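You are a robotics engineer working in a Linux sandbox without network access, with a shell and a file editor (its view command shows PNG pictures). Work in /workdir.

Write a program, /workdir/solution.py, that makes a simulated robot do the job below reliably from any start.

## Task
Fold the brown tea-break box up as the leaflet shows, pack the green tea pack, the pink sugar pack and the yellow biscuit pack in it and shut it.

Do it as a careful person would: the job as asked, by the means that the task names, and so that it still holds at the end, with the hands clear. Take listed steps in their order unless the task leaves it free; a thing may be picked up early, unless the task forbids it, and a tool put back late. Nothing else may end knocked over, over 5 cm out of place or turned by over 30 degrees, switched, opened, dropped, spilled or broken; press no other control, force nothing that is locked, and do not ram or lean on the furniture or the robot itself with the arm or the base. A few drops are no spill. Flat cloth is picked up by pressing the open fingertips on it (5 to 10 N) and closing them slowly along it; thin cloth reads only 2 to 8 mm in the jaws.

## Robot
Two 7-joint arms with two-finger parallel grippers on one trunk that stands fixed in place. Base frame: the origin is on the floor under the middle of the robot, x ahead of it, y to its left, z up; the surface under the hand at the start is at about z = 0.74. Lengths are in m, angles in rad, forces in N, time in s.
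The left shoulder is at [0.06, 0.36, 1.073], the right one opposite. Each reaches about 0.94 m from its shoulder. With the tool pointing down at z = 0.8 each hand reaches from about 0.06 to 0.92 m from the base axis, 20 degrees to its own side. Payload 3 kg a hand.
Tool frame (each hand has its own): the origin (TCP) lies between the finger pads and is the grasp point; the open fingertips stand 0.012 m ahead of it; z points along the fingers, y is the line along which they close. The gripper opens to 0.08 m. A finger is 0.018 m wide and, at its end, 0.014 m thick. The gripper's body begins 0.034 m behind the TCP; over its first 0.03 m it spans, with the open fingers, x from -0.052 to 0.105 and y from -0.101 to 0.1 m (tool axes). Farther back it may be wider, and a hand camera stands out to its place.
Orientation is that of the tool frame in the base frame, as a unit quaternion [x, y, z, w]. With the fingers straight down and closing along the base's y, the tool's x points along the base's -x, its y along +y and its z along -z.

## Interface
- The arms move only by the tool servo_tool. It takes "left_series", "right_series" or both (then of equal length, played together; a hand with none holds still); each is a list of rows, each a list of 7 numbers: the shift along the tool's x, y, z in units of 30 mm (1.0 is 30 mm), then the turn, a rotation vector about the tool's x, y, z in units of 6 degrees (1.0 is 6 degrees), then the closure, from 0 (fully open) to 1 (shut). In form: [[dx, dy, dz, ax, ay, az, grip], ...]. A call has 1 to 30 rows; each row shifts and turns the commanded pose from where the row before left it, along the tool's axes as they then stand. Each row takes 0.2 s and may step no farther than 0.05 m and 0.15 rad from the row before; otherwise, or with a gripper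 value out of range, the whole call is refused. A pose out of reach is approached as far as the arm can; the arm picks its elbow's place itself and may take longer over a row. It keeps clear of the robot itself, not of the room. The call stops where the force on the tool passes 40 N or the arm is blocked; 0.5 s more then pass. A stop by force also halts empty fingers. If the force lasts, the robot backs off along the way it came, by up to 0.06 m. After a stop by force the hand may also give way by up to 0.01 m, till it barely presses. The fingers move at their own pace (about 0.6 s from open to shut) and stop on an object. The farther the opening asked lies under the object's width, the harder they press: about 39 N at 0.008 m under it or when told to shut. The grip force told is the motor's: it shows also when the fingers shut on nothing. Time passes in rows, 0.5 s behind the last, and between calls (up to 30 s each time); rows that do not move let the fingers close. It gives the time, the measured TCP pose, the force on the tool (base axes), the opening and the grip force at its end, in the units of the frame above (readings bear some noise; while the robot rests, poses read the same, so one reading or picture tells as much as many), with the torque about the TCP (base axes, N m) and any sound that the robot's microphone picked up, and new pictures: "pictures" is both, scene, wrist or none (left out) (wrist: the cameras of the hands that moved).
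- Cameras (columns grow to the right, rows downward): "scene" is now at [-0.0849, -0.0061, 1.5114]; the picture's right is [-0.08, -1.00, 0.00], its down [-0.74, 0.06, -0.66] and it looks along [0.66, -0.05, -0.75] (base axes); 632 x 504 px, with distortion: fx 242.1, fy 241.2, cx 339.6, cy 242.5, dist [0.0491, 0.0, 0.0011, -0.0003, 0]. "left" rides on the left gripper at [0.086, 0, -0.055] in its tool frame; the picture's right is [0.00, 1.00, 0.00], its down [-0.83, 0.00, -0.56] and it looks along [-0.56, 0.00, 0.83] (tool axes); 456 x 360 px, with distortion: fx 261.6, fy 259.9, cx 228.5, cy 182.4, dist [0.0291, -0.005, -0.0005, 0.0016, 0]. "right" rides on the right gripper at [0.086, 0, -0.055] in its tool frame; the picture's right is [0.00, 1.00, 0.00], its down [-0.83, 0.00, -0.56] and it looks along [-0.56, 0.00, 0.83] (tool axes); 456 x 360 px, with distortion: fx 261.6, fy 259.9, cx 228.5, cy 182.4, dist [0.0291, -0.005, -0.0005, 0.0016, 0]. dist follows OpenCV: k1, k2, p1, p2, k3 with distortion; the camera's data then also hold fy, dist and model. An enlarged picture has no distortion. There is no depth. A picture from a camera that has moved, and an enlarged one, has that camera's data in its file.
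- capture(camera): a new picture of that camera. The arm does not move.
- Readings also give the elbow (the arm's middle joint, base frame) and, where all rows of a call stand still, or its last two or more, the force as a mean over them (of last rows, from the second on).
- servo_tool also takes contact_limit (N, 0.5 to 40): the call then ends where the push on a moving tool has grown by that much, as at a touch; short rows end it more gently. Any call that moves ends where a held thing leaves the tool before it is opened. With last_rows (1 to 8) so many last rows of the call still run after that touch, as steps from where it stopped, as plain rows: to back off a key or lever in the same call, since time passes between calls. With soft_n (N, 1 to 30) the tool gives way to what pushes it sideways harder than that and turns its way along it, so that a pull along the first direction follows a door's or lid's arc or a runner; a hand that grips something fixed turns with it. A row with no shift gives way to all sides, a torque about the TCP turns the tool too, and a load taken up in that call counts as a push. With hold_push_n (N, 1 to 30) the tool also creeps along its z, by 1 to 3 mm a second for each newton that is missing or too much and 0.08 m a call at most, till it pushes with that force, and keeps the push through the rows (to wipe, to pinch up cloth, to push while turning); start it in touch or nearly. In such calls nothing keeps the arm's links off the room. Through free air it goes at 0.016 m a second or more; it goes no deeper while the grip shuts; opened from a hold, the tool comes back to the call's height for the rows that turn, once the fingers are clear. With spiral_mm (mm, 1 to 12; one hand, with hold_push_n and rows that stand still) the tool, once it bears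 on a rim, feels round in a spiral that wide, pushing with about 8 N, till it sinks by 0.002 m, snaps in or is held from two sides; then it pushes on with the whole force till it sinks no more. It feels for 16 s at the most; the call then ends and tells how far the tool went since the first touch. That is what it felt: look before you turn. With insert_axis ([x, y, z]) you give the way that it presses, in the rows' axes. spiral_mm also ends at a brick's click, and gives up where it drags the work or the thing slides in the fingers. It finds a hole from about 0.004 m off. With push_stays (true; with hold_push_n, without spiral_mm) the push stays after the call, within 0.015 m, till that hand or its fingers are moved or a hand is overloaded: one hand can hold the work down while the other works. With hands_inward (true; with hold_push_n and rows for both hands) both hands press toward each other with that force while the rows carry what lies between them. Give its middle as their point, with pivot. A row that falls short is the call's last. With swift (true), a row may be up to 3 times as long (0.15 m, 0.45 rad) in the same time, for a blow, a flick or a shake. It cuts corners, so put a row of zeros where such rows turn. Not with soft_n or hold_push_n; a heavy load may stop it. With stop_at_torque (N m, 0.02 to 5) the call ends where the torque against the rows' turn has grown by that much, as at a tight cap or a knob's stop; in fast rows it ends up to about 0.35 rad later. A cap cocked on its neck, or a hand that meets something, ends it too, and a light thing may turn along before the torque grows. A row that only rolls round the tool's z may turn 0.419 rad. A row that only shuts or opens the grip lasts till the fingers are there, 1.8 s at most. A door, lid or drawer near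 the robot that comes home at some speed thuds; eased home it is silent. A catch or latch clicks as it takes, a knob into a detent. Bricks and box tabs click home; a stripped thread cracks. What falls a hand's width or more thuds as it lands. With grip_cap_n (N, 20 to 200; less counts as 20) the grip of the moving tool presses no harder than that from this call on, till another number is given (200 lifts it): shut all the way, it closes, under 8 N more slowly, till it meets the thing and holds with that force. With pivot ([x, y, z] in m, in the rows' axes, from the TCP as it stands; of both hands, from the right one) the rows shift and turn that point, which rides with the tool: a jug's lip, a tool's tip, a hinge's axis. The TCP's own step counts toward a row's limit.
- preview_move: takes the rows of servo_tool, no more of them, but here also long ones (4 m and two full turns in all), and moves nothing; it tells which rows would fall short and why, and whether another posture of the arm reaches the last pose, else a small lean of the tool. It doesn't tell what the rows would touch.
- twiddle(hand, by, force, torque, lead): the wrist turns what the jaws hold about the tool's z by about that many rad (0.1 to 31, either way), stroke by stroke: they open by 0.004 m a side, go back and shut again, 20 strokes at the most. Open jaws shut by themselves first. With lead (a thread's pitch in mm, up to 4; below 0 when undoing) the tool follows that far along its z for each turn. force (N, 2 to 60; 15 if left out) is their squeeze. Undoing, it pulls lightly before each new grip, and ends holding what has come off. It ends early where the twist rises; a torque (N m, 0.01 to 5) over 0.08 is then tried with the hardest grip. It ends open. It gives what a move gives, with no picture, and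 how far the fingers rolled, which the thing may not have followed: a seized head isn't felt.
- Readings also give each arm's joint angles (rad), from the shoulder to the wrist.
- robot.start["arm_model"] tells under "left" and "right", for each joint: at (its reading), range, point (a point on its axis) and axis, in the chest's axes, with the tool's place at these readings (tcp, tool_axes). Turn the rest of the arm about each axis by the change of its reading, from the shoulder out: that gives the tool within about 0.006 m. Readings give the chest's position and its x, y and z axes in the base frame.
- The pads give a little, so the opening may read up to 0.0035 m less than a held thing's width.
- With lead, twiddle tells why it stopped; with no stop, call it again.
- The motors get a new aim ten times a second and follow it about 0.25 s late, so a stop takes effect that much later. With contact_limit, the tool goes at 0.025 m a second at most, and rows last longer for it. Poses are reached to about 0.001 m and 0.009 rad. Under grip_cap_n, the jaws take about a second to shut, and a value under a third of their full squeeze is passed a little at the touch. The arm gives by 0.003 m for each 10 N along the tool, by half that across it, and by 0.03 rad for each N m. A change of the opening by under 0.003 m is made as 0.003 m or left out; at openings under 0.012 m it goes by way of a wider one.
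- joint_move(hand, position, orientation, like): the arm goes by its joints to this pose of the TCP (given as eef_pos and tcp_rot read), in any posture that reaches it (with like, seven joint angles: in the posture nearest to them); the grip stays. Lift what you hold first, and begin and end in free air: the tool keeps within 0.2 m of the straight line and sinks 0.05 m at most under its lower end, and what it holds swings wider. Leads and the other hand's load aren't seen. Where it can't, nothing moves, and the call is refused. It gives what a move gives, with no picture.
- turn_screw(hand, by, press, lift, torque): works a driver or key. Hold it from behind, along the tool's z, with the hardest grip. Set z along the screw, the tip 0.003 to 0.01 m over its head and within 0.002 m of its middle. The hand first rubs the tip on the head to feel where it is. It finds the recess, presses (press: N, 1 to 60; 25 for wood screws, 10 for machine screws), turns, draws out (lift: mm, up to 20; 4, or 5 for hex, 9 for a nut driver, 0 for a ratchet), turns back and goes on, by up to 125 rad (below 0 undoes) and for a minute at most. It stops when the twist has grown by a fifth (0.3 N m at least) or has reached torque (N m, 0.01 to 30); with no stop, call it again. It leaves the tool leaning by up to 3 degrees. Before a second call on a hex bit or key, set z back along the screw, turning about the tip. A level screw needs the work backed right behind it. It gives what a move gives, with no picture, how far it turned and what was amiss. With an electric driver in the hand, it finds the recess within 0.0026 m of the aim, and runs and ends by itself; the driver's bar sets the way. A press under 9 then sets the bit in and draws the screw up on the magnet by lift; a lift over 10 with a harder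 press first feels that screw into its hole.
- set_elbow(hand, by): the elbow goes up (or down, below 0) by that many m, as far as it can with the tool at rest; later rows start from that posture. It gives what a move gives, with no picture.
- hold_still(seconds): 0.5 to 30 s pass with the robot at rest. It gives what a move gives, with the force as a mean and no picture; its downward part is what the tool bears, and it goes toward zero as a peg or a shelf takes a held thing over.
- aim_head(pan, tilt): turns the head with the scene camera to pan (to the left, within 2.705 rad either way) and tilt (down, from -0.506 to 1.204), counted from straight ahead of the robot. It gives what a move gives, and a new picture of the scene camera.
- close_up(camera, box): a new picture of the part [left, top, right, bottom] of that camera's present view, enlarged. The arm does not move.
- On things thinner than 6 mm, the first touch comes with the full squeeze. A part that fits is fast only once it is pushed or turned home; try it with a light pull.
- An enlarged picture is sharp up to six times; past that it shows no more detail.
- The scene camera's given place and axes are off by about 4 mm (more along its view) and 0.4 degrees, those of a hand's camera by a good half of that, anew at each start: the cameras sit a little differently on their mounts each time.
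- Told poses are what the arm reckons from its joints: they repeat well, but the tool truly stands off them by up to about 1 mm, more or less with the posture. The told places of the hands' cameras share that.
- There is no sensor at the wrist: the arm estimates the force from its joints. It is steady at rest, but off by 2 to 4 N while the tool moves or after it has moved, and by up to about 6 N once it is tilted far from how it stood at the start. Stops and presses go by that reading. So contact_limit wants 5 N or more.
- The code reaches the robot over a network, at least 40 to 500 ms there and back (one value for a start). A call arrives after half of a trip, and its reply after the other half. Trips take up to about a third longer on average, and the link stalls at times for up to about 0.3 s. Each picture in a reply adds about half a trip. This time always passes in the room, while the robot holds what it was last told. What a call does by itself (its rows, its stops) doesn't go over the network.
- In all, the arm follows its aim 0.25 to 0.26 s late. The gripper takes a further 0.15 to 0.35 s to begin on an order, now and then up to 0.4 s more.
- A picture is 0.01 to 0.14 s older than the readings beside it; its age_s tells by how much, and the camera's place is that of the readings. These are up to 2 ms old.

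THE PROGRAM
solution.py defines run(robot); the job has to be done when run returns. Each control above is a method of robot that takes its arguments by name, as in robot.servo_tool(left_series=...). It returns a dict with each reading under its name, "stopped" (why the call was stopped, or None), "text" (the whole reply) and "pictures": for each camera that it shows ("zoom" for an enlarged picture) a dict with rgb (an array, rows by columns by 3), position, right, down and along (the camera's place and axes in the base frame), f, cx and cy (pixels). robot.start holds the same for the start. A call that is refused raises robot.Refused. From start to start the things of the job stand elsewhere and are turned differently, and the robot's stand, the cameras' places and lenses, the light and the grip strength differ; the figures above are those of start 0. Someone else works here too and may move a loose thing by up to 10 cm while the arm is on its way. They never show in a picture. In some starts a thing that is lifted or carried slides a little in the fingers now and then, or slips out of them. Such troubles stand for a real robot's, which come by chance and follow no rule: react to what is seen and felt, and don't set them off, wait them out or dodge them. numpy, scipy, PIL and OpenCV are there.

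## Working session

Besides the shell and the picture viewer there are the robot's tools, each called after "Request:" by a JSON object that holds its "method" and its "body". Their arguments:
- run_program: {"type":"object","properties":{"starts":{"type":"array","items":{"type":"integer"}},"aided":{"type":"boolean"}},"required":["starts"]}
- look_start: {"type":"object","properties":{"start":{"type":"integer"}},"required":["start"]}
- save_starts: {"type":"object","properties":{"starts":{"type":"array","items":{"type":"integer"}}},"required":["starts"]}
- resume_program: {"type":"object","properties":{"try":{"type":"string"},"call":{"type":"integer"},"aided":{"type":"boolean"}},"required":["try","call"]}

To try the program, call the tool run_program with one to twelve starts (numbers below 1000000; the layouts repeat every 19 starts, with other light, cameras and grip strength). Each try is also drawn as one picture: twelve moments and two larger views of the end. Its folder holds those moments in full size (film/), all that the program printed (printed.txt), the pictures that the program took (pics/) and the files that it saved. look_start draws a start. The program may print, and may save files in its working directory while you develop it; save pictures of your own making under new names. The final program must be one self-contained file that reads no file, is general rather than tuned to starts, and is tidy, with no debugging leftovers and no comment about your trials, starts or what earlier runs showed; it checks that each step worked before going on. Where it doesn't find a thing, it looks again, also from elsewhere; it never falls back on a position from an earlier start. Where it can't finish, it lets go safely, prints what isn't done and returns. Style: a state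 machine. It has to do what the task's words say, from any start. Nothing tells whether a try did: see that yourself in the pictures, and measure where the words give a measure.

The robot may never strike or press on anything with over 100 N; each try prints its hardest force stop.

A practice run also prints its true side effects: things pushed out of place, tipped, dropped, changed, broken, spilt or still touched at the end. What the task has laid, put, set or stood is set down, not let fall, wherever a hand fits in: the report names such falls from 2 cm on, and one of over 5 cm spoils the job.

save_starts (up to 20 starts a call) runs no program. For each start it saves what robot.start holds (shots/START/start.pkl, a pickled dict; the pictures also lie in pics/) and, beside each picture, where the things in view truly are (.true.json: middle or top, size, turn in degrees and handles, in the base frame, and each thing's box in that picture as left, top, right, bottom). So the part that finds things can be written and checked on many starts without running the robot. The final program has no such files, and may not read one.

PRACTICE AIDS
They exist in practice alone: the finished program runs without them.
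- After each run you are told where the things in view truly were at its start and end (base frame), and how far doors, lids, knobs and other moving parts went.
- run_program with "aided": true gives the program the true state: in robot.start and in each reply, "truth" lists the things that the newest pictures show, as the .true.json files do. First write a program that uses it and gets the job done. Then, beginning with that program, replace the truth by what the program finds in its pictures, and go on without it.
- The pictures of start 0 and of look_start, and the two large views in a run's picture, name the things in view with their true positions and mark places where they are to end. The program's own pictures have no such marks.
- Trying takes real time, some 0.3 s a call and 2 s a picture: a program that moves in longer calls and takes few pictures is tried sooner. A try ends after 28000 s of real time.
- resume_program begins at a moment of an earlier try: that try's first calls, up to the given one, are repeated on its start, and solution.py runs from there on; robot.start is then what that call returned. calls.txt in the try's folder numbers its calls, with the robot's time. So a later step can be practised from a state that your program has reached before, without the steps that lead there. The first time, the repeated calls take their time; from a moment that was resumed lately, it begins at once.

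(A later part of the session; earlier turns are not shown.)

```bash
cd /workdir; cat parts/e_job.py
```

```text
# ------------------------------------------------------------------------------------ the job

class State(Enum):
    SURVEY = "find the blank and the packs"
    CLEAR_TABLE = "make room for folding"
    FRONT_WALL = "fold the front wall up"
    PLACE_BLANK = "turn the blank square"
    BACK_WALL = "fold the back wall up"
    EARS = "fold the four ears in"
    SIDE_WALLS = "roll the side walls over the ears till they click"
    PACK = "lay the three packs in the box"
    WINGS = "fold the lid's wings and tuck flap"
    SHUT = "shut the lid"
    DONE = "done"


class Moved(Trouble):
    """A thing is no longer where it was seen."""


MOUNT_SPREAD = {"scene": (4, 4, 6, 0.4, 0.4, 0.4), "left": (2.4,) * 3 + (0.24,) * 3,
                "right": (2.4,) * 3 + (0.24,) * 3}
# How each pack goes in, side by side: X on the way down and at the release, the hand's tilt toward X,
# and the fingertips' height at the pick and at the release.  The second one pushes the first home.
Slot = namedtuple("Slot", "down_x final_x tilt pick_z final_z")
SLOTS = {"pink": Slot(-42, -49, 12, 6, 17), "yellow": Slot(8, -14, 0, 9, 23), "green": Slot(46, 46, -12, 6, 17)}
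CARRY_Z = 36
LYING = {"base": range(0, 19, 3), "back": range(0, 19, 3), "front": range(0, 90, 8)}


class Job:
    """What is known about the things, and one method for each state, which gives the next state."""

    def __init__(self, robot):
        self.arms = Arms(robot)
        self.eyes = Eyes(self.arms)
        self.shape, self.surround, self.far_limit, self.packs = None, None, None, {}
        self.grip, self.held_at, self.pins, self.carrier = None, None, set(), None
        self.locked, self.packed = set(), set()

    @property
    def box(self):
        return place_of(self.shape)

    @property
    def table(self):
        return self.shape["z"] if self.shape else TABLE_HEIGHT

    def work_place(self, y=0.0, room=215):
        """A place square to the robot that leaves this much room behind the base's middle."""
        return Place(min(530, self.far_limit - room), y, -90, self.table)

    def flat_place(self):
        return self.work_place(room=312)

    # ---- looking

    def box_views(self, hands=(), margin=35):
        points = np.concatenate(panel_outlines(self.shape))
        shifts = margin * vec((1, 1, 0), (1, -1, 0), (-1, 1, 0), (-1, -1, 0))
        scene = self.eyes.close_up((points[:, None] + shifts).reshape(-1, 3))
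        return [scene] + [self.eyes.from_hand(side) for side in hands]

    def fit(self, views, shape, unsure):
        for crease, angles in unsure.items():
            shape = search_crease(views, shape, crease, angles)
        spread = {crease: 5.0 if shape[crease] or crease in unsure else 1.0 for crease in FLAT}
        return fit_box(views, shape, dict(x=8, y=8, yaw=3, **spread))

    def look(self, hands=(), unsure=None, share=0.55):
        """Measure the box anew.  unsure: for creases that may stand anyhow, the angles to try."""
        for lost in (False, True):
            views = self.box_views(hands, margin=130 if lost else 35)
            shape = search_box(views[0], self.shape, 120, 40) if lost else self.shape
            fit = self.fit(views, shape, unsure or {})
            found, sought = sum(fit.support.values())
            if found > share * sought and max(fit.doubt["x"], fit.doubt["y"], 2 * fit.doubt["yaw"]) < 1:
                self.shape = fit.shape
                return views
        raise Trouble("the box is not seen clearly")

    def confirm_box(self, hands):
        """With the hands poised over the box, make sure that it has not been moved meanwhile."""
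        before = self.box
        self.look(hands, share=0.3)
        if np.linalg.norm(self.box.origin - before.origin) > 5 or abs(wrap(self.box.yaw - before.yaw)) > 2:
            raise Moved("the box was moved")
        return self.box

    def locate(self, name):
        """Find a pack on the table: where it was, anywhere, and at last with the hands' cameras."""
        def views():
            if name in self.packs:
                yield self.eyes.around(self.packs[name].origin, 180)
            self.park()
            yield self.eyes.whole_table()
            for x, roll in ((420, 0), (600, 0), (600, 120)):
                self.arms.move({side: [Pose(vec(x, -side * 300, self.table + 290),
                                            turn(EZ, side * roll) @ DOWN, OPEN)] for side in HAND})
                yield from map(self.eyes.from_hand, HAND)

        for view in views():
            if place := find_pack(view, name, self.table):
                self.packs[name] = place
                return place
        raise Trouble(f"the {name} pack is not found")

    # ---- holding and letting go

    def park(self, *sides):
        """Take the hands up and out of the way, outward first so that they pass clear of the box."""
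        sides = [side for side in sides or HAND if not self.arms.in_posture(side, PARKED_JOINTS)]
        paths, middle = {}, self.shape["y"] if self.shape else 0
        for side in sides:
            aim = self.arms.aim[side]
            x, y, z = aim.pos
            outside = vec(x, -side * max(-side * y, 220 - side * middle), max(z, self.table + 140))
            paths[side] = [upright(side, aim)._replace(pos=outside)]
        with suppress(Stopped):
            self.arms.move(paths)
        for side in sides:
            self.arms.take_posture(side, parked(side, self.table), PARKED_JOINTS)

    def pin(self, side, pose_at, top, force):
        """Press with the fingertips on something whose top is at a height."""
        self.pins.add(side)
        self.arms.go(side, pose_at(top + 13))
        self.arms.go(side, pose_at(top + 3.5), speed=40)
        before = self.arms.force(side)[2]
        self.arms.go(side, pose_at(top).pushing(force), speed=12)
        if self.arms.force(side)[2] - before < 0.35 * -force[2]:
            raise Trouble("the fingertips do not bear on the card")

    def unpin(self, side, height=70):
        aim = self.arms.aim[side].lasting(1)
        self.arms.go(side, aim.raised(12), speed=25)
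        self.arms.go(side, aim.raised(height))
        self.pins.discard(side)

    def holding(self, angle=None, gap=0):
        return on_front_wall(self.held_at, self.grip, angle or self.shape["front"], gap)

    def take_front(self, grip):
        """Grip the front wall; closing, the jaws draw it upright and the crease slides under them."""
        def hand(gap):
            return on_front_wall(self.box, grip, self.shape["front"] + base, gap, base, hand=90)

        side, base = grip.side, self.shape["base"]
        over = hand(50).backed(50)
        way = [aside(self.box, side, -115), over.moved(self.box.way(0, -56))] if self.locked else [over.raised(60)]
        self.arms.arrive({side: way + [over]})
        box = self.confirm_box([side])
        self.arms.go(side, hand(50), speed=80)
        self.grip, self.held_at = grip, box
        self.arms.go(side, hand(0).lasting(6))
        x, y, z = box.world((0, box.local(hand(0).pos)[1] + 59, 0))
        self.held_at = Place(x, y, box.yaw, z)
        self.shape.update(x=x, y=y, front=90, base=0, back=base + self.shape["back"])
        self.arms.go(side, self.holding().raised(3), speed=60)
        self.seat()

    def drag(self, places):
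        """Slide the box over the table by its front wall, and set it down."""
        side = self.grip.side
        self.arms.go(side, *(on_front_wall(place, self.grip, 90).raised(1) for place in places),
                     speed=90, spin=22)
        self.held_at = place = places[-1]
        self.shape.update(x=place.origin[0], y=place.origin[1], yaw=wrap(place.yaw), front=90)
        self.seat()

    def seat(self):
        """Lower the gripped wall till the base bears on the table; that tells where it is gripped."""
        side = self.grip.side
        touched = self.arms.gap(side) > 1.2 and self.arms.feel(side, self.holding().raised(-16), 6)
        if not touched or self.arms.gap(side) > 7:
            raise Trouble("the front wall is not between the fingers")
        self.grip = self.grip._replace(reach=self.held_at.local(self.arms.pose(side).pos)[2] - CARD / 2)

    def release_front(self):
        side, box = self.grip.side, self.held_at
        self.arms.go(side, self.holding(), speed=30, loose=True)
        free = self.holding(gap=40).lasting(4)
        over = free.backed(50).lasting(1)
        way = [over.moved(box.way(0, -56)), aside(box, side, -115)] if self.locked else [over.raised(60)]
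        self.grip = None
        self.arms.go(side, free, over, *way, loose=True)
        if not self.locked:
            self.shape["front"] = min(self.shape["front"], 72)

    def hold_box(self, side, y, x=68, lean=10):
        """With one hand, bring the box to the work place and hold it down there by its front wall."""
        if self.grip and self.grip.side == side:
            return
        if self.grip:
            self.release_front()
        self.park()
        self.look(unsure={} if self.locked else {"front": range(50, 95, 5)})
        grip, goal = Grip(side, side * x, side, lean), self.work_place(y)
        self.take_front(grip)
        self.drag(drag_places(self.held_at, goal))
        self.shape["front"] = 90 if self.locked else 80
        self.arms.go(side, self.holding(), self.holding().pushing(-22 * EZ), speed=15)

    def pick(self, name, z):
        """Grip a pack across its width and lift it; gives the hand."""
        place, width = self.locate(name), PACKS[name][1]
        side = 1 if place.origin[1] < 0 else -1
        self.park(side)
        hover = pack_grip(side, place, 65, OPEN)
        self.arms.arrive({side: [hover.raised(175), hover]})
        seen = find_pack(self.eyes.from_hand(side), name, self.table, place.origin, 200)
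        if not seen or np.linalg.norm(seen.origin - place.origin) > 12 or abs(wrap(seen.yaw - place.yaw, 0, 180)) > 8:
            raise Moved(f"the {name} pack was moved")
        self.packs[name] = seen
        self.arms.go(side, pack_grip(side, seen, 32, OPEN), speed=120)
        if self.arms.feel(side, pack_grip(side, seen, z, OPEN), 10):
            raise Moved(f"the fingers came down on the {name} pack")
        self.arms.go(side, pack_grip(side, seen, z, 0).lasting(6))
        self.carrier = side
        self.check_load(name)
        self.arms.go(side, pack_grip(side, seen, CARRY_Z, 0), speed=100)
        return side

    def check_load(self, name):
        if abs(self.arms.gap(self.carrier) - PACKS[name][1] + 1.2) > 3.5:
            raise Trouble(f"the {name} pack is not in the fingers")

    def set_down(self):
        """Lower the carried pack till it bears, and let it go."""
        side = self.carrier
        aim = self.arms.aim[side].lasting(1)
        if self.arms.gap(side) > 10:
            self.arms.feel(side, aim.raised(self.table + 14 - aim.pos[2]), 6)
        free = self.arms.aim[side].opened(min(self.arms.gap(side) + 14, OPEN))
        self.arms.go(side, free, free.backed(70).lasting(1), loose=True)
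        self.carrier = None

    def let_go(self):
        """Release whatever the hands hold or press, and take them clear."""
        if self.carrier:
            self.set_down()
        for side in HAND:
            if side not in self.pins and not (self.grip and self.grip.side == side):
                aim = self.arms.aim[side].lasting(1)
                if aim.pos[2] < self.table + 235:
                    free = aim.opened(max(aim.gap, 30))
                    self.arms.go(side, free, free.backed(90).lasting(1), speed=90, loose=True)
                self.park(side)
        for side in list(self.pins):
            self.unpin(side)
        if self.grip:
            self.release_front()
        self.park()

    # ---- the states

    def survey(self):
        """Find the blank, and learn from several views of it how the cameras sit."""
        self.park()
        table = self.eyes.whole_table()
        x, y = brownest_spot(table, TABLE_HEIGHT)
        shape = search_box(table, dict(FLAT, x=x - 50, y=y, z=TABLE_HEIGHT, yaw=-90), 70, 180)
        shape = fit_box([table], shape, dict(x=20, y=20, yaw=8)).shape
        middle = place_of(shape).world((0, 60, 0))
        views = [self.eyes.around(middle, 270)]
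        for ahead, roll in ((-40, 0), (40, 170)):
            self.arms.move({side: [Pose(middle + (ahead, -side * 180, 170), turn(EZ, side * roll) @ DOWN, OPEN)]
                            for side in HAND})
            views += map(self.eyes.from_hand, HAND)
        self.park()
        table = self.eyes.whole_table()
        for free in (dict(z=10), {}):
            for mount in self.eyes.mounts.values():
                mount[:] = 0
            fit = fit_box(views + [table], shape, dict(x=20, y=20, yaw=3, **free), MOUNT_SPREAD,
                          reaches=(20, 14, 8, 4, 2.5, 2.5))
            if abs(fit.shape["z"] - TABLE_HEIGHT) > 7:
                break
        found, sought = sum(fit.support.values())
        if found < 0.88 * sought:
            raise Moved("the views of the blank do not agree")
        self.shape = fit.shape
        self.packs = {name: find_pack(table, name, self.table) or self.locate(name) for name in PACKS}
        things = panel_outlines(self.shape) + [pack_corners(*pack) for pack in self.packs.items()]
        self.surround = surroundings(table, self.table, things)
        behind = self.surround.taken[:, abs(Room.YS) < 140].any(axis=1) & (Room.XS > middle[0] + 100)
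        self.far_limit = Room.XS[behind].min(initial=Room.XS[-1])
        return State.CLEAR_TABLE

    def clear_table(self):
        """Move aside the packs that lie where the blank or the fingers will pass."""
        places = drag_places(self.box, self.flat_place(), self.far_limit - 15, self.shape)
        places += [self.work_place(y, room) for y in (-50, 50) for room in (215, 312)]
        outlines = []
        for index, place in enumerate(places):
            upright = {"back": 90} if index >= len(places) - 4 else {}
            outlines += panel_outlines(dict(self.shape, x=place.origin[0], y=place.origin[1], yaw=place.yaw, **upright))
        outlines.append(self.work_place().world([(x, y, 0) for x in (-270, 270) for y in (-60, 0)]))
        passage = Room(outlines)
        for name, place in self.packs.items():
            if passage.clearance(pack_points(name, place)) > 8:
                continue
            others = Room([pack_corners(*pack) for pack in self.packs.items() if pack[0] != name])
            if spot := parking_spot(name, place, passage, others, self.surround):
                side = self.pick(name, 6)
                self.arms.go(side, pack_grip(side, spot, CARRY_Z, 0), pack_grip(side, spot, 20, 0), speed=150)
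                self.check_load(name)
                self.set_down()
                self.packs[name] = spot
                self.arms.go(side, self.arms.aim[side].raised(100))
                self.park(side)
        return State.FRONT_WALL

    def front_wall(self):
< truncated lines 317-360 >
...     self.park(-side)
        arms.go(side, *(on_front_wall(box, self.grip, angle, base=base)
                        for base, angle in ((30, 72), (23, 80), (15, 88), (4, 90))), speed=80)
        self.shape.update(front=90, base=0, back=12)
        self.seat()
        arms.go(side, *map(self.holding, (100, 110, 120)), speed=80, spin=23)
        arms.wait(7)
        arms.go(side, *map(self.holding, (105, 90, 75)), speed=100)
        self.shape["front"] = 75
        self.release_front()
        self.park()
        self.shape.update(front=66, base=12, back=0)
        self.look(unsure=LYING)
        if self.shape["front"] < 45:
            raise Trouble("the front wall does not stay up")
        return State.PLACE_BLANK

    def place_blank(self):
        """Slide the blank square in front of the robot, with new grips where one will not do."""
        self.look(unsure=LYING)
        box, goal = self.box, self.flat_place()
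        if abs(wrap(box.yaw - goal.yaw)) < 5 and np.linalg.norm(box.origin - goal.origin) < 30:
            return State.BACK_WALL
        places = drag_places(box, goal, self.far_limit - 15, self.shape)
        for grip, count in dragging_options(places):
            stages = [on_front_wall(box, grip, 90).raised(75)]
            stages += [on_front_wall(place, grip, 90) for place in [box] + places[:count][::-3][::-1]]
            if self.arms.can_follow([{grip.side: pose} for pose in stages]):
                self.take_front(grip)
                self.drag(places[1:count])
                self.release_front()
                self.park()
                return State.PLACE_BLANK
        raise Trouble("no hand can turn the blank")

    def back_wall(self):
        """Hold a flap down, swing the lid up and press the back wall far over the base.

        The swing is slow, so that the crease yields before its spring can turn the blank.
        """
        self.look(unsure=dict(LYING, back=range(0, 110, 4)))
        arms, box, start = self.arms, self.box, self.shape["base"] + self.shape["back"]
        if start > 85:
            return State.EARS
        start = start if start < 30 else min(start - 6, 65)
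        arms.arrive({-1: [on_flap(box, -1, 70)], 1: [behind_lid(box, 1, start, -14).raised(110)]})
        box = self.confirm_box(HAND)
        self.pin(-1, lambda z: on_flap(box, -1, z), CARD, -30 * EZ)

        def lid(angle, bite=3):
            return behind_lid(box, 1, angle, bite, under=12 * (angle < 65))

        arms.go(1, lid(start, -14), speed=120)
        arms.go(1, lid(start), speed=30)
        arms.go(1, *map(lid, np.linspace(start, max(start, 40), 4)), speed=60)
        arms.go(1, *(lid(angle) for angle in range(50, 141, 10) if angle > start), speed=15)
        arms.go(1, on_back(box, 1, 140, 145, 118), on_back(box, 1, 140, 140), on_back(box, 1, 138, 55), speed=40)
        for angle in (146, 152, 158, 163, 167, 171, 175):
            arms.go(1, on_back(box, 1, angle, 55), speed=25)
            if arms.force(1)[2] > 24:
                break
        arms.wait(12)
        arms.go(1, on_back(box, 1, 138, 55), on_back(box, 1, 135, 140), on_back(box, 1, 135, 145, 118), speed=60)
        arms.go(1, *map(lid, range(130, 69, -10)), speed=120)
        arms.go(1, lid(70).moved(box.way(45, 25)), upright(1, lid(70)).moved(box.way(130, 25)))
        self.unpin(-1, 110)
        self.park()
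        self.shape.update({"base": 0, "back": 97, "lid": 2, "left back ear": -35, "right back ear": -35, "right wing": 5})
        self.look(unsure={"back": range(10, 110, 4)})
        if self.shape["back"] < 85:
            raise Trouble("the back wall does not stay up")
        return State.EARS

    def ears(self):
        """One hand holds the box; a finger of the other sweeps the ears of its side inward."""
        sides = [side for side in (1, -1) if min(self.shape[part(side, ear)] for ear in EAR_STROKES) < 70]
        if not sides:
            return State.SIDE_WALLS
        arms, side = self.arms, sides[0]
        self.hold_box(-side, 50 * side)
        self.look([-side], share=0.3)
        box = self.box
        if self.shape[part(side, "back ear")] < -8:
            arms.go(side, behind_ear(box, side, 108, 110, 215), behind_ear(box, side, 108, 45, 140))
            arms.go(side, behind_ear(box, side, 106), behind_ear(box, side, 42), speed=80)
            arms.wait(4)
            arms.go(side, behind_ear(box, side, 65), behind_ear(box, side, 65, 45, 175), speed=100)
            arms.go(side, aside(box, side))
            self.shape[part(side, "back ear")] = 10
        arms.go(side, abreast(box, side))
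        for ear, wall in (("front ear", self.shape["front"]), ("back ear", 90)):
            if self.shape[part(side, ear)] < 70:
                stroke = ear_stroke(box, side, ear, wall)
                arms.arrive({side: stroke[:1]})
                arms.go(side, *stroke[1:], speed=80, spin=29)
                arms.wait(5)
                arms.go(side, *stroke[-2:-6:-1], stroke[-5].moved(box.way(side * 50, -10, 50)), speed=150)
                self.shape[part(side, ear)] = 89
        self.shape["back"] = 87
        arms.go(side, abreast(box, side))
        self.look(HAND, share=0.3)
        return State.EARS

    def side_walls(self):
        """Lift a flap, roll it over the ears and squeeze it till its tabs click into the base."""
        sides = [side for side in (-1, 1) if side not in self.locked]
        if not sides:
            return State.PACK
        arms, side = self.arms, sides[0]
        self.hold_box(-side, 50 * side)
        arms.go(side, abreast(self.box, side))
        self.look(HAND, share=0.3)
        box, wall = self.box, 90 if self.locked else 80

        def finger(x, z):
            return inner_finger(box, side, (side * x, -30, z), 42, 14)

        def jaws(x, z, gap):
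            return box.pose((side * x, -30, z), -EZ, -EY, gap)

        if not self.locked:
            def on_ear(y, z):
                return inner_finger(box, side, (side * 108, y, z), 0, 0, lean=25)

            arms.go(side, on_ear(10, 90))
            arms.go(side, on_ear(20, 62), on_ear(18, 50), on_ear(20, 62), speed=35)
            arms.go(side, on_ear(10, 90), abreast(box, side))
        arms.arrive({side: [finger(244, 70), finger(244, 22)]})
        arms.move({side: [finger(244, 4)], -side: [self.holding(wall + 3).raised(22)]}, speed=50)
        idle, x = arms.force(side), 238.5
        while x > 233.5:
            x -= 1.3
            arms.go(side, finger(x, 4), speed=20)
            if (arms.force(side) - idle) @ box.way(side, 0) > 3.8:
                break
        arms.move({side: [finger(x - 1, 4), finger(x - 2.5, 4)],
                   -side: [self.holding(wall + 2).raised(11), self.holding(wall).pushing(-15 * EZ)]}, speed=30)
        arms.go(side, finger(x - 6, 14), finger(x - 13, 30), finger(205, 56), finger(180, 82), finger(150, 98),
                finger(125, 104), speed=55)
        self.shape["front"] = 90
        arms.move({side: [finger(116, 105), finger(110, 106)],
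                   -side: [self.holding((wall + 90) / 2), self.holding().pushing(-15 * EZ)]}, speed=50)
        arms.go(side, *(finger(102 + 38 * cos(a), 68 + 38 * sin(a)) for a in (90, 105, 120, 135)), speed=60)
        arms.go(side, jaws(100, 90, 42), jaws(86, 84, 42), jaws(87, 76, 50), jaws(87, 24, 50), speed=35)
        arms.sounds.clear()
        arms.go(side, jaws(89, 24, 34).lasting(3), jaws(93, 24, 26).lasting(2), jaws(96, 24, 18).lasting(2),
                jaws(100, 24, 0).lasting(6))
        for z in (18, 15, 13, 11):
            if "click" in str(arms.sounds) or arms.force(side)[2] > 31:
                break
            arms.go(side, jaws(100, z, 0), speed=12)
        arms.go(side, jaws(100, 22, 0), speed=30, loose=True)
        arms.go(side, jaws(100, 24, 30).lasting(4), jaws(100, 90, 30), abreast(box, side), loose=True)
        self.shape.update({part(side, "outer"): 90, part(side, "top"): 81, part(side, "inner"): 98, "back": 90})
        if "click" not in str(arms.sounds):
            raise Trouble(f"the {HAND[side]} wall's tabs did not click")
        self.locked.add(side)
        if len(self.locked) == 2:
            self.park(side)
            self.drag(drag_places(self.held_at, self.work_place()))
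            self.release_front()
            self.park()
        return State.SIDE_WALLS

    def pack(self):
        """Lay the packs side by side on the base, clear of the walls where the lid's flaps go."""
        names = [name for name in SLOTS if name not in self.packed]
        if not names:
            return State.WINGS
        arms, name = self.arms, names[0]
        slot, (length, width, _) = SLOTS[name], PACKS[name]
        self.look()
        side = self.pick(name, slot.pick_z)
        box = self.box

        def carrying(x, y, z, tilt=slot.tilt, gap=0):
            return box.pose((x, y - 8, z), leaning(EX, tilt), -EY, gap)

        lane, aim = carrying(side * 305, -15, CARRY_Z, 0), arms.aim[side]
        outside = vec(aim.pos[0], -side * max(-side * aim.pos[1], -side * lane.pos[1]), aim.pos[2])
        arms.go(side, aim._replace(pos=outside), aim._replace(pos=lane.pos), lane, speed=180)
        self.check_load(name)
        self.look([side], share=0.3)
        box = self.box
        arms.arrive({side: [carrying(side * 240, -15, 95, 0), carrying(slot.down_x, 0, 95)]})
        self.check_load(name)
        self.eyes.from_hand(side)
        y = min(8, 56.5 - length / 2)
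        arms.go(side, carrying(slot.down_x, 0, 45), speed=60)
        arms.go(side, carrying(slot.down_x, 0, slot.final_z), carrying(slot.final_x, y, slot.final_z), speed=25)
        free = carrying(slot.final_x, y, slot.final_z, gap=width + 5)
        arms.go(side, free.lasting(5), free.backed(70), carrying(0, -10, 100, 0, OPEN), loose=True)
        self.carrier = None
        self.eyes.from_hand(side)
        arms.go(side, carrying(side * 300, -40, 150, 0, OPEN))
        self.park()
        self.packed.add(name)
        return State.PACK

    def wings(self):
        """Sweep each wing forward and pinch it against the lid; crease the tuck flap a little."""
        sides = [side for side in (-1, 1) if self.shape[part(side, "wing")] < 65]
        if not sides:
            return State.SHUT
        arms, side = self.arms, sides[0]
        first = len(sides) == 2
        self.hold_box(-side, 0, *((68, 10) if first else (30, 3)))
        arms.go(side, aside(self.box, side))
        self.look(HAND, share=0.3)
        box = self.box

        def wing(x, y, gap, z=136):
            return at_wing(box, side, x, y, gap, z)

        arms.arrive({side: [wing(190, -20, OPEN, 170), wing(185, 88, OPEN, 170), wing(132, 88, OPEN)]})
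        arms.go(side, wing(132, 62, OPEN), wing(127, 42, OPEN), wing(114, 27, 64), wing(98, 22, 45), speed=80)
        arms.go(side, wing(72, 24, 45), *(wing(72, 62 - gap, gap) for gap in (36, 32, 28, 24)),
                wing(72, 42, 20).lasting(4), speed=60)
        arms.wait(6)
        arms.go(side, wing(74, 30, 36).lasting(3), wing(125, 28, 36), wing(190, 0, 36, 170), speed=120, loose=True)
        self.shape[part(side, "wing")] = 82
        if first:
            def tuck(lid, slant, gap=0):
                return over_lid(box, side, on_tuck(lid, slant, 40, 0), slant, gap, 45, lean=10)

            over = tuck(90, 0, 40).raised(45)
            arms.arrive({side: [over.moved(box.way(side * 130, 0)), over]})
            arms.go(side, tuck(90, 0, 40), tuck(90, 0).lasting(6), speed=100)
            arms.go(side, tuck(96, 10), tuck(103, 21), tuck(110, 32), speed=80, spin=23)
            arms.wait(3)
            arms.go(side, tuck(100, 28), tuck(90, 24), tuck(85, 26), speed=80, spin=23)
            over = tuck(85, 26, 30).backed(45)
            arms.go(side, tuck(85, 26, 30).lasting(3), over, over.moved(box.way(side * 130, 0)), loose=True)
            self.shape["tuck"] = 21
        arms.go(side, aside(box, side))
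        self.look(HAND, share=0.3)
        return State.WINGS

    def shut(self):
        """Bend the tuck flap under, carry the lid down so that the flap goes in, and press it shut."""
        arms = self.arms
        if self.grip:
            self.release_front()
        self.park()
        self.look()
        box = self.box

        def palm(y, z):
            return over_lid(box, 1, (y, z + 6.5), 0, OPEN, 72, lean=20, spot=(0, -34))

        def on_flap(y, z, gap):
            return over_lid(box, 1, (y, z), -38, gap, 35, spot=(-1, 12))

        def closing(lid, y, z):
            return astride(box, 1, (y, z), on_lid(lid, 55))

        arms.arrive({-1: [on_rim(box, -1, 125, 150, -110), on_rim(box, -1, 95, y=-75)]})
        box = self.confirm_box([-1])
        self.pin(-1, lambda z: on_rim(box, -1, z), 63.5, -20 * EZ)
        arms.arrive({1: [palm(20, 295).moved(box.way(140, 0)), palm(52, 295), palm(52, 250)]})
        arms.go(1, palm(56, 222), palm(66, 203), palm(80, 186), palm(90, 175), speed=45)
        arms.wait(4)
        arms.go(1, palm(66, 186), palm(30, 196), palm(10, 208), palm(14, 212), palm(22, 265), speed=80)
        arms.go(1, on_flap(36, 222, 74))
        arms.go(1, on_flap(36, 200, 74), on_flap(32, 186, 74), on_flap(22, 174, 70), on_flap(16, 164, 66),
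                pinching_lid(box, 1, 86).lasting(4), pinching_lid(box, 1, 79), pinching_lid(box, 1, 72),
                speed=40, loose=True)
        arms.go(-1, on_rim(box, -1, 68), speed=20)
        arms.go(-1, on_rim(box, -1, 85, y=-80), on_rim(box, -1, 125, 250, -70))
        self.pins.clear()
        arms.go(1, *(pinching_lid(box, 1, lid).raised(-1) for lid in (64, 56, 48, 40, 32)),
                speed=50, spin=17, loose=True)
        arms.go(1, closing(26, -46, 72), closing(21, -48, 71), closing(16, -53, 72).lasting(2),
                closing(13, -60, 76).lasting(2), closing(10, -70, 80).lasting(2), closing(3, -72, 79),
                speed=20, spin=17, loose=True)
        arms.go(1, closing(-4, -72, 74), speed=10, loose=True)
        arms.wait(8)
        arms.go(1, closing(12, -72, 90), speed=20, loose=True)
        arms.go(1, closing(12, -72, 90).raised(80))
        self.park()
        self.shape.update({"lid": 91, "tuck": 90, "left wing": 90, "right wing": 90})
        self.look(unsure={"lid": range(0, 95, 5)})
        if self.shape["lid"] < 86:
            raise Trouble("the lid does not stay shut")
        return State.DONE

    def step(self, state):
        return getattr(self, state.name.lower())()


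def run(robot):
    job, state, setbacks = Job(robot), State.SURVEY, Counter()
    while state is not State.DONE:
        try:
            state = job.step(state)
        except (Trouble, robot.Refused) as trouble:
            print(f"Trying to {state.value}: {trouble}.")
            setbacks[state] += 1
            job.let_go()
            if setbacks[state] > 3:
                states = list(State)
                print("Not done:", "; ".join(left.value for left in states[states.index(state):-1]))
                return
```

```bash
cd /workdir; sed -n 312,362p parts/e_job.py; cat parts/b_sight.py
```

```text
                self.arms.go(side, self.arms.aim[side].raised(100))
                self.park(side)
        return State.FRONT_WALL

    def front_wall(self):
        """Raise the base by the front edge, grip the front wall and bring it down upright."""
        self.look(unsure=LYING)
        if self.shape["front"] > 45:
            return State.PLACE_BLANK
        arms, box = self.arms, self.box
        ways = (way for way in lifting_options(box)[:8] if arms.can_follow(lifting_stages(box, *way)))
        grip, pin = next(ways, (None, None))
        if not grip:
            raise Trouble("the arms cannot both reach the blank")
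        side = grip.side
        arms.arrive({hand: [pose] for hand, pose in lifting_stages(box, grip, pin)[0].items()})
        box = self.confirm_box(HAND)

        def edge(*arguments, **options):
            return at_front_edge(box, grip, *arguments, **options)

        self.pin(-side, lambda z: on_back_wall(box, pin, z), CARD, box.way(0, -pin.lean / 8, -28))
        creased = self.shape["base"] + self.shape["back"]
        rest, bite = max(creased, 9), 0.5
        if creased < 6:
            arms.go(side, edge(0, -6, 3).raised(14))
            arms.go(side, edge(0, -6, 3).raised(4), speed=40)
            arms.go(side, edge(0, -6, 3).raised(-0.5), speed=12)
            idle, bite = arms.force(side), 2.2
            for angle in (0, 0, 2, 5, 9, 14, 20, 26, 32):
                arms.go(side, edge(angle, bite, 3 + 0.4 * angle), speed=np.interp(angle, [0, 14], [12, 50]))
                push = (arms.force(side) - idle) @ box.way(0, -cos(angle), sin(angle))
                bite += np.clip((6.5 - push) / 4, -1, 1.5)
            if bite > 8:
                raise Trouble("the front edge slipped off the finger")
            arms.wait(4)
            bite -= 2.5
            arms.go(side, edge(24, bite, 16), edge(17, bite - 3, 18), edge(12, -15, 20), speed=80)
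        arms.go(side, edge(rest + 3, -15, 20), edge(rest, -11, 20, depth=20), speed=80)
        arms.go(side, edge(rest, bite, 20, depth=20), speed=30)
        arms.go(side, *(edge(rest + share * (39 - rest), bite, 20 + 2 * share, depth=20 + 5 * share)
                        for share in (0.25, 0.5, 0.75, 1)), speed=50)
        arms.go(side, *(edge(39, bite, 22, gap, 25) for gap in range(72, -1, -8)),
                edge(39, bite + 3, 22, 0, 25).lasting(3))
        if arms.gap(side) < 1.2:
            raise Trouble("the front wall is not between the fingers")
        self.grip, self.held_at = grip._replace(reach=50), box
        self.unpin(-side)
        self.park(-side)
        arms.go(side, *(on_front_wall(box, self.grip, angle, base=base)
                        for base, angle in ((30, 72), (23, 80), (15, 88), (4, 90))), speed=80)


# ------------------------------------------------------------------------------------ seeing

class View:
    """A picture, with its camera's told place corrected by the mounting error.

    balls: the middles and radii of spheres that cover the arms.
    """

    def __init__(self, camera, picture, mounts, balls):
        self.camera, self.picture, self.mounts, self.balls = camera, picture, mounts, balls
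        self.told_axes = np.column_stack([picture[k] for k in ("right", "down", "along")])
        self.told_eye = vec(*picture["position"]) * 1000
        self.height, self.width = picture["rgb"].shape[:2]
        logs = np.log(cv2.GaussianBlur(picture["rgb"].astype(np.float32), (0, 0), 0.7) + 6)
        red = logs[..., 0] - logs[..., 2]
        tint = logs[..., 1] - logs[..., 2] - 0.55 * red  # near 0 for card and for white in any light
        self.light, self.brown = logs.mean(axis=2), np.minimum(red, 0.9)
        slope = np.hypot(*np.gradient(np.log(cv2.GaussianBlur(picture["rgb"][..., 0].astype(np.float32), (0, 0), 0.7) + 6)))
        self.rough = 1.5 * cv2.GaussianBlur(slope, (0, 0), 1.5)
        self.colours = {"pink": (tint < -0.15) & (red < 0.9), "yellow": (tint > 0.16) & (red > 0.35),
                        "green": (tint > 0.19) & (red < 0.35)}

    def eye(self):
        return self.told_eye + self.told_axes @ self.mounts[self.camera][:3]

    def project(self, points):
        """Pixels and depths of points of the room."""
        tilt = Rotation.from_rotvec(self.mounts[self.camera][3:], degrees=True).as_matrix()
        seen = (points - self.eye()) @ (self.told_axes @ tilt)
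        depth = np.maximum(seen[..., 2], 1.0)
        x, y = np.clip(seen[..., 0] / depth, -2, 2), np.clip(seen[..., 1] / depth, -2, 2)
        pic = self.picture
        k1, k2, p1, p2, k3 = pic.get("dist", np.zeros(5))
        r2 = x * x + y * y
        scale = 1 + r2 * (k1 + r2 * (k2 + r2 * k3))
        x, y = (x * scale + 2 * p1 * x * y + p2 * (r2 + 2 * x * x),
                y * scale + 2 * p2 * x * y + p1 * (r2 + 2 * y * y))
        return np.stack([pic["cx"] + pic["f"] * x, pic["cy"] + pic.get("fy", pic["f"]) * y], -1), depth

    def shows(self, pixels, border=3):
        """Whether pixels lie in the picture and, for a hand's camera, short of the fingers."""
        limit = vec(self.width, self.height * (1 if self.camera == "scene" else 0.69))
        return ((pixels >= border) & (pixels < limit - 1 - border)).all(-1)

    def hides(self, points):
        """Whether an arm is in the line of sight to each of the points."""
        rays, middles = points - self.eye(), self.balls[:, :3] - self.eye()
        shares = np.clip(rays @ middles.T / (rays * rays).sum(axis=1, keepdims=True), 0, 1)
        return (np.linalg.norm(shares[..., None] * rays[:, None] - middles, axis=2) < self.balls[:, 3]).any(axis=1)

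    def read(self, layer, pixels):
        """A layer's values at a table of pixels; nan outside the picture."""
        pixels = pixels.astype(np.float32)
        return cv2.remap(layer.astype(np.float32), pixels[..., 0], pixels[..., 1],
                         cv2.INTER_LINEAR, borderValue=np.nan)

    def from_above(self, layer, xs, ys, z):
        """A layer as a map of a level plane, with x down the rows and y along them."""
        grid = np.stack([*np.meshgrid(xs, ys, indexing="ij"), np.full((len(xs), len(ys)), z)], -1)
        return self.read(layer, self.project(grid)[0])


class Outline:
    """The edges that the box, in a given shape, shows in a view.

    Outer edges stand out against the room; the others are cut edges in front of more card.
    """

    def __init__(self, view, shape):
        self.view = view
        frames, covered = panel_frames(shape), np.zeros((view.height, view.width), np.uint8)
        found = []
        for index, (name, (points, normals, cut)) in enumerate(RIMS.items()):
            rot, shift = frames[name]
            to_eye = (view.eye() - shift) @ rot - points
            upper = (to_eye[:, 2] > CARD / 2) != ((to_eye * normals).sum(axis=1) > 0)
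            rim = points + np.outer(upper, EZ * CARD)
            pixels, depth = view.project(rim @ rot.T + shift)
            run = view.project((rim + np.cross(EZ, normals)) @ rot.T + shift)[0] - pixels
            out = run[:, ::-1] * (1, -1) / (np.linalg.norm(run, axis=1, keepdims=True) + 1e-9)
            out *= np.sign(((pixels - pixels.mean(axis=0)) * out).sum(axis=1, keepdims=True))
            cv2.fillConvexPoly(covered, cv2.convexHull(np.int32(pixels * 8)), 1, shift=3)
            found.append((np.full(len(rim), index), rim, pixels, out, depth / view.picture["f"], cut))
        self.panel, self.rim, pixels, out, grain, cut = map(np.concatenate, zip(*found))
        beside = pixels[:, None] + out[:, None] * vec(1.8, 4.0)[:, None]
        outer = view.read(covered, beside).sum(axis=1) < 0.3
        self.rim[~outer, 2] = CARD / 2
        points = self.points(frames)
        inner = cut & (points[:, 2] > shape["z"] + 25) & ~behind_card(frames, view.eye(), points)
        keep = view.shows(pixels) & ~view.hides(points) & (outer | inner)
        self.panel, self.rim, self.pixels = self.panel[keep], self.rim[keep], view.project(points)[0][keep]
        self.out, self.grain, self.outer = out[keep], grain[keep], outer[keep]

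    def points(self, frames):
        rots, shifts = map(np.array, zip(*(frames[name] for name in RIMS)))
        return np.einsum("nij,nj->ni", rots[self.panel], self.rim) + shifts[self.panel]

    def match(self, reach):
        """Look, up to reach to either side of each point, for a step from brown or for a cut edge."""
        self.seen, self.offset = np.zeros(len(self.rim), bool), np.zeros(len(self.rim))
        if not len(self.rim):
            return
        steps = np.arange(-1, 1.01, 1 / 24) * np.maximum(reach / self.grain, 2.5)[:, None]
        spots = self.pixels[:, None] + self.out[:, None] * steps[..., None]
        fall = sum(sign * self.view.read(self.view.brown, spots - self.out[:, None] * sign * far)
                   for sign, far in product((1, -1), (0.8, 1.8))) / 2
        fall = np.nan_to_num(np.where(self.outer[:, None], fall, self.view.read(self.view.rough, spots)))
        best = np.argmax(fall * (1 - 0.3 * np.linspace(-1, 1, fall.shape[1]) ** 2), axis=1)
        rows = np.arange(len(best))
        peak = fall[rows, best]
        near = np.abs(steps - steps[rows, best][:, None]) < 2.5
        weight = near * np.maximum(fall - 0.6 * peak[:, None], 0) + 1e-9
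        self.offset = (weight * steps).sum(axis=1) / weight.sum(axis=1)
        self.seen = (peak > 0.09) & (best > 0) & (best < fall.shape[1] - 1)

    def explained(self, reach):
        """A score for the length of picture edge that the shape accounts for, less what it lacks."""
        self.match(reach)
        spots = (self.pixels + self.out * self.offset[:, None])[self.seen]
        marks, radius = np.zeros(self.view.light.shape, np.uint8), 3 / np.median(np.append(self.grain, 1))
        for spot in np.int32(spots * 8):
            cv2.circle(marks, tuple(spot), int(radius * 8), 1, -1, shift=3)
        slack = np.abs(self.offset * self.grain)[self.seen].sum() / reach
        return marks.sum() / (2.7 * radius ** 2) - 0.5 * (~self.seen).sum() - 0.3 * slack

    def misses(self, frames):
        """How far (mm) the matched edges lie outside the model's; cut edges count half."""
        moved = ((self.view.project(self.points(frames))[0] - self.pixels) * self.out).sum(axis=1)
        return ((self.offset - moved) * self.grain * (0.5 + 0.5 * self.outer))[self.seen]


Fit = namedtuple("Fit", "shape doubt support")


def fit_box(views, shape, spread, mount_spread=None, reaches=(14, 8, 4, 2.5)):
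    """Fit the entries of a shape named in spread, and any cameras' mounts, to the views.

    Gives the shape, the standard error of each entry and, for each panel, the length of its
    outline that was found where the model has it and the length that was looked for.
    """
    shape, mounts, mount_spread = dict(shape), views[0].mounts, mount_spread or {}
    slots = [(shape, key) for key in spread] + [(mounts[c], i) for c in mount_spread for i in range(6)]
    sigma = np.concatenate([list(spread.values()), *mount_spread.values()])
    prior = vec(*(holder[key] for holder, key in slots))
    values, floor = prior.copy(), vec(*(0 if key in ("base", "back") else -np.inf for _, key in slots))

    def misses(trial):
        for (holder, key), value in zip(slots, trial):
            holder[key] = value
        frames = panel_frames(shape)
        return np.concatenate([outline.misses(frames) for outline in outlines])

    for reach in reaches:
        outlines = [Outline(view, shape) for view in views]
        for outline in outlines:
            outline.match(reach)
        miss = misses(values)
        slope = np.column_stack([(misses(values + 0.01 * e) - miss) / 0.01 for e in np.eye(len(slots))])
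        step = np.zeros(len(slots))
        for scale in np.linspace(1.0, 0.3, 6) * reach:
            weight = np.maximum(1 - ((miss + slope @ step) / (scale + 0.8)) ** 2, 0) ** 2 / 1.5 ** 2
            normal = slope.T @ (slope * weight[:, None]) + np.diag(sigma ** -2.0)
            step = np.linalg.solve(normal, (prior - values) / sigma ** 2 - slope.T @ (weight * miss))
        values = np.maximum(values + step, floor)
        miss = misses(values)
    sought = np.concatenate([outline.panel for outline in outlines])
    found = np.concatenate([outline.panel[outline.seen] for outline in outlines])[np.abs(miss) < 1.6]
    support = {name: 4 * vec((found == i).sum(), (sought == i).sum()) for i, name in enumerate(RIMS)}
    return Fit(shape, dict(zip(spread, np.sqrt(np.diag(np.linalg.inv(normal))))), support)


def search_box(view, shape, shift, swing, pivot=(0, 50, 0)):
    """The shape moved by up to shift, and turned by up to swing, to where the view shows it."""
    outline = Outline(view, shape)
    some = np.flatnonzero(outline.outer)[::3]
    if len(some) < 7:
        return shape
    points, outward = outline.points(panel_frames(shape))[some], outline.out[some] * 8 / outline.grain[some, None]
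    centre, brown = place_of(shape).world(pivot), cv2.GaussianBlur(view.brown, (0, 0), 3)
    steps = np.arange(-shift, shift + 1, 10)
    shifts = vec(*((x, y, 0) for x, y in product(steps, steps)))
    best = (-np.inf, None, None)
    for angle in np.arange(-swing, swing + 1, 4):
        pixels = view.project((points - centre) @ turn(EZ, angle).T + centre + shifts[:, None])[0]
        out = outward @ turn(EZ, angle)[:2, :2]
        fall = view.read(brown, pixels - out) - view.read(brown, pixels + out)
        score = np.clip(np.nan_to_num(fall), -0.3, 0.3).mean(axis=1)
        best = max(best, (score.max(), angle, tuple(shifts[score.argmax()])))
    _, angle, shift = best
    x, y, _ = turn(EZ, angle) @ (place_of(shape).origin - centre) + centre + shift
    return dict(shape, x=x, y=y, yaw=wrap(shape["yaw"] + angle))


def search_crease(views, shape, crease, angles):
    """The shape with one crease at that one of the angles which the views bear out best."""
    def score(angle):
        return sum(Outline(view, {**shape, crease: angle}).explained(5) for view in views)

    return {**shape, crease: max(angles, key=score)}


def brownest_spot(view, z):
    """The middle of the largest brown patch on the table."""
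    xs, ys = np.arange(200, 950, 10), np.arange(-450, 451, 10)
    brown = np.nan_to_num(view.from_above(view.brown * ~view.colours["yellow"], xs, ys, z))
    brown = cv2.GaussianBlur(np.clip(brown - np.median(brown), 0, 0.3), (0, 0), 8)
    i, j = np.unravel_index(brown.argmax(), brown.shape)
    return xs[i], ys[j]


def pack_corners(name, place):
    """The eight corners of a pack; its place is under its middle, with X along its length."""
    return place.world(vec(*product((-0.5, 0.5), (-0.5, 0.5), (0, 1))) * PACKS[name])


def find_pack(view, name, z, near=(600, 0), radius=620):
    """The place of a pack that lies flat at height z and is wholly in view, or None."""
    step, top, eye = 1.5, z + PACKS[name][2], view.eye()
    xs, ys = (np.arange(middle - radius, middle + radius, step) for middle in near[:2])
    mask = np.uint8(view.from_above(view.colours[name], xs, ys, top) > 0.5)
    mask = cv2.morphologyEx(cv2.morphologyEx(mask, cv2.MORPH_CLOSE, np.ones((5, 5))),
                            cv2.MORPH_OPEN, np.ones((2, 2)))
    ways = vec(*((cos(a), sin(a)) for a in range(0, 360, 12))).T

    def misses(values, extents):
        x, y, yaw, margin = values
        rays = pack_corners(name, Place(x, y, yaw, z)) - eye
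        corners = eye + rays * (top - eye[2]) / rays[:, 2:]
        return np.append((corners[:, :2] @ ways).max(axis=0) + margin - extents, margin)

    fits = []
    for contour in cv2.findContours(mask, cv2.RETR_EXTERNAL, cv2.CHAIN_APPROX_SIMPLE)[0]:
        points = contour[:, 0, ::-1] * step + (xs[0], ys[0])
        if 0.6 < cv2.contourArea(cv2.convexHull(contour)) * step ** 2 / PACKS[name][:2].prod() < 2.2:
            fits += [least_squares(misses, (*points.mean(axis=0), yaw, 0), args=((points @ ways).max(axis=0),))
                     for yaw in (0, 60, 120)]
    best = min(fits, key=lambda fit: fit.cost, default=None)
    if best is None:
        return None
    place = Place(*best.x[:3], z)
    tolerance = 1.5 + 0.7 * np.linalg.norm(place.origin - eye) / view.picture["f"]
    return place if max(np.sqrt(np.mean(best.fun ** 2)), abs(best.x[3]) / 1.5) < tolerance else None


class Room:
    """A map of the table that tells how far each spot is from the nearest taken one."""
    CELL = 2.0
    XS, YS = np.arange(150, 1000, CELL), np.arange(-700, 700, CELL)

    def __init__(self, outlines=(), taken=None):
        self.taken = np.zeros((len(self.XS), len(self.YS)), np.uint8) if taken is None else np.uint8(taken)
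        for points in outlines:
            cv2.fillConvexPoly(self.taken, cv2.convexHull(self.cells(points)[:, ::-1].copy()), 1)
        self.distance = cv2.distanceTransform(1 - self.taken, cv2.DIST_L2, 3).clip(0, 1000) * self.CELL

    def cells(self, points):
        cells = (points[:, :2] - (self.XS[0], self.YS[0])) / self.CELL + 0.5
        return np.int32(np.clip(cells, 0, vec(*self.taken.shape) - 1))

    def clearance(self, points):
        return self.distance[tuple(self.cells(points).T)].min()


def surroundings(view, z, known):
    """The table's edges and what stands on it: all sharp detail apart from the known outlines."""
    eye = view.eye()
    covered = Room([eye + (points - eye) * (z - eye[2]) / (points - eye)[:, 2:] for points in known])
    light = view.from_above(view.light, Room.XS, Room.YS, z)
    detail = np.abs(cv2.GaussianBlur(light, (0, 0), 0.8) - cv2.GaussianBlur(light, (0, 0), 2.5))
    sharp = (detail > max(0.022, 7 * np.nanmedian(detail))) & (covered.distance > 22)
    _, patches, sizes, _ = cv2.connectedComponentsWithStats(cv2.dilate(np.uint8(sharp), np.ones((3, 3))))
    return Room(taken=sharp & (sizes[patches, cv2.CC_STAT_AREA] > 120))
```

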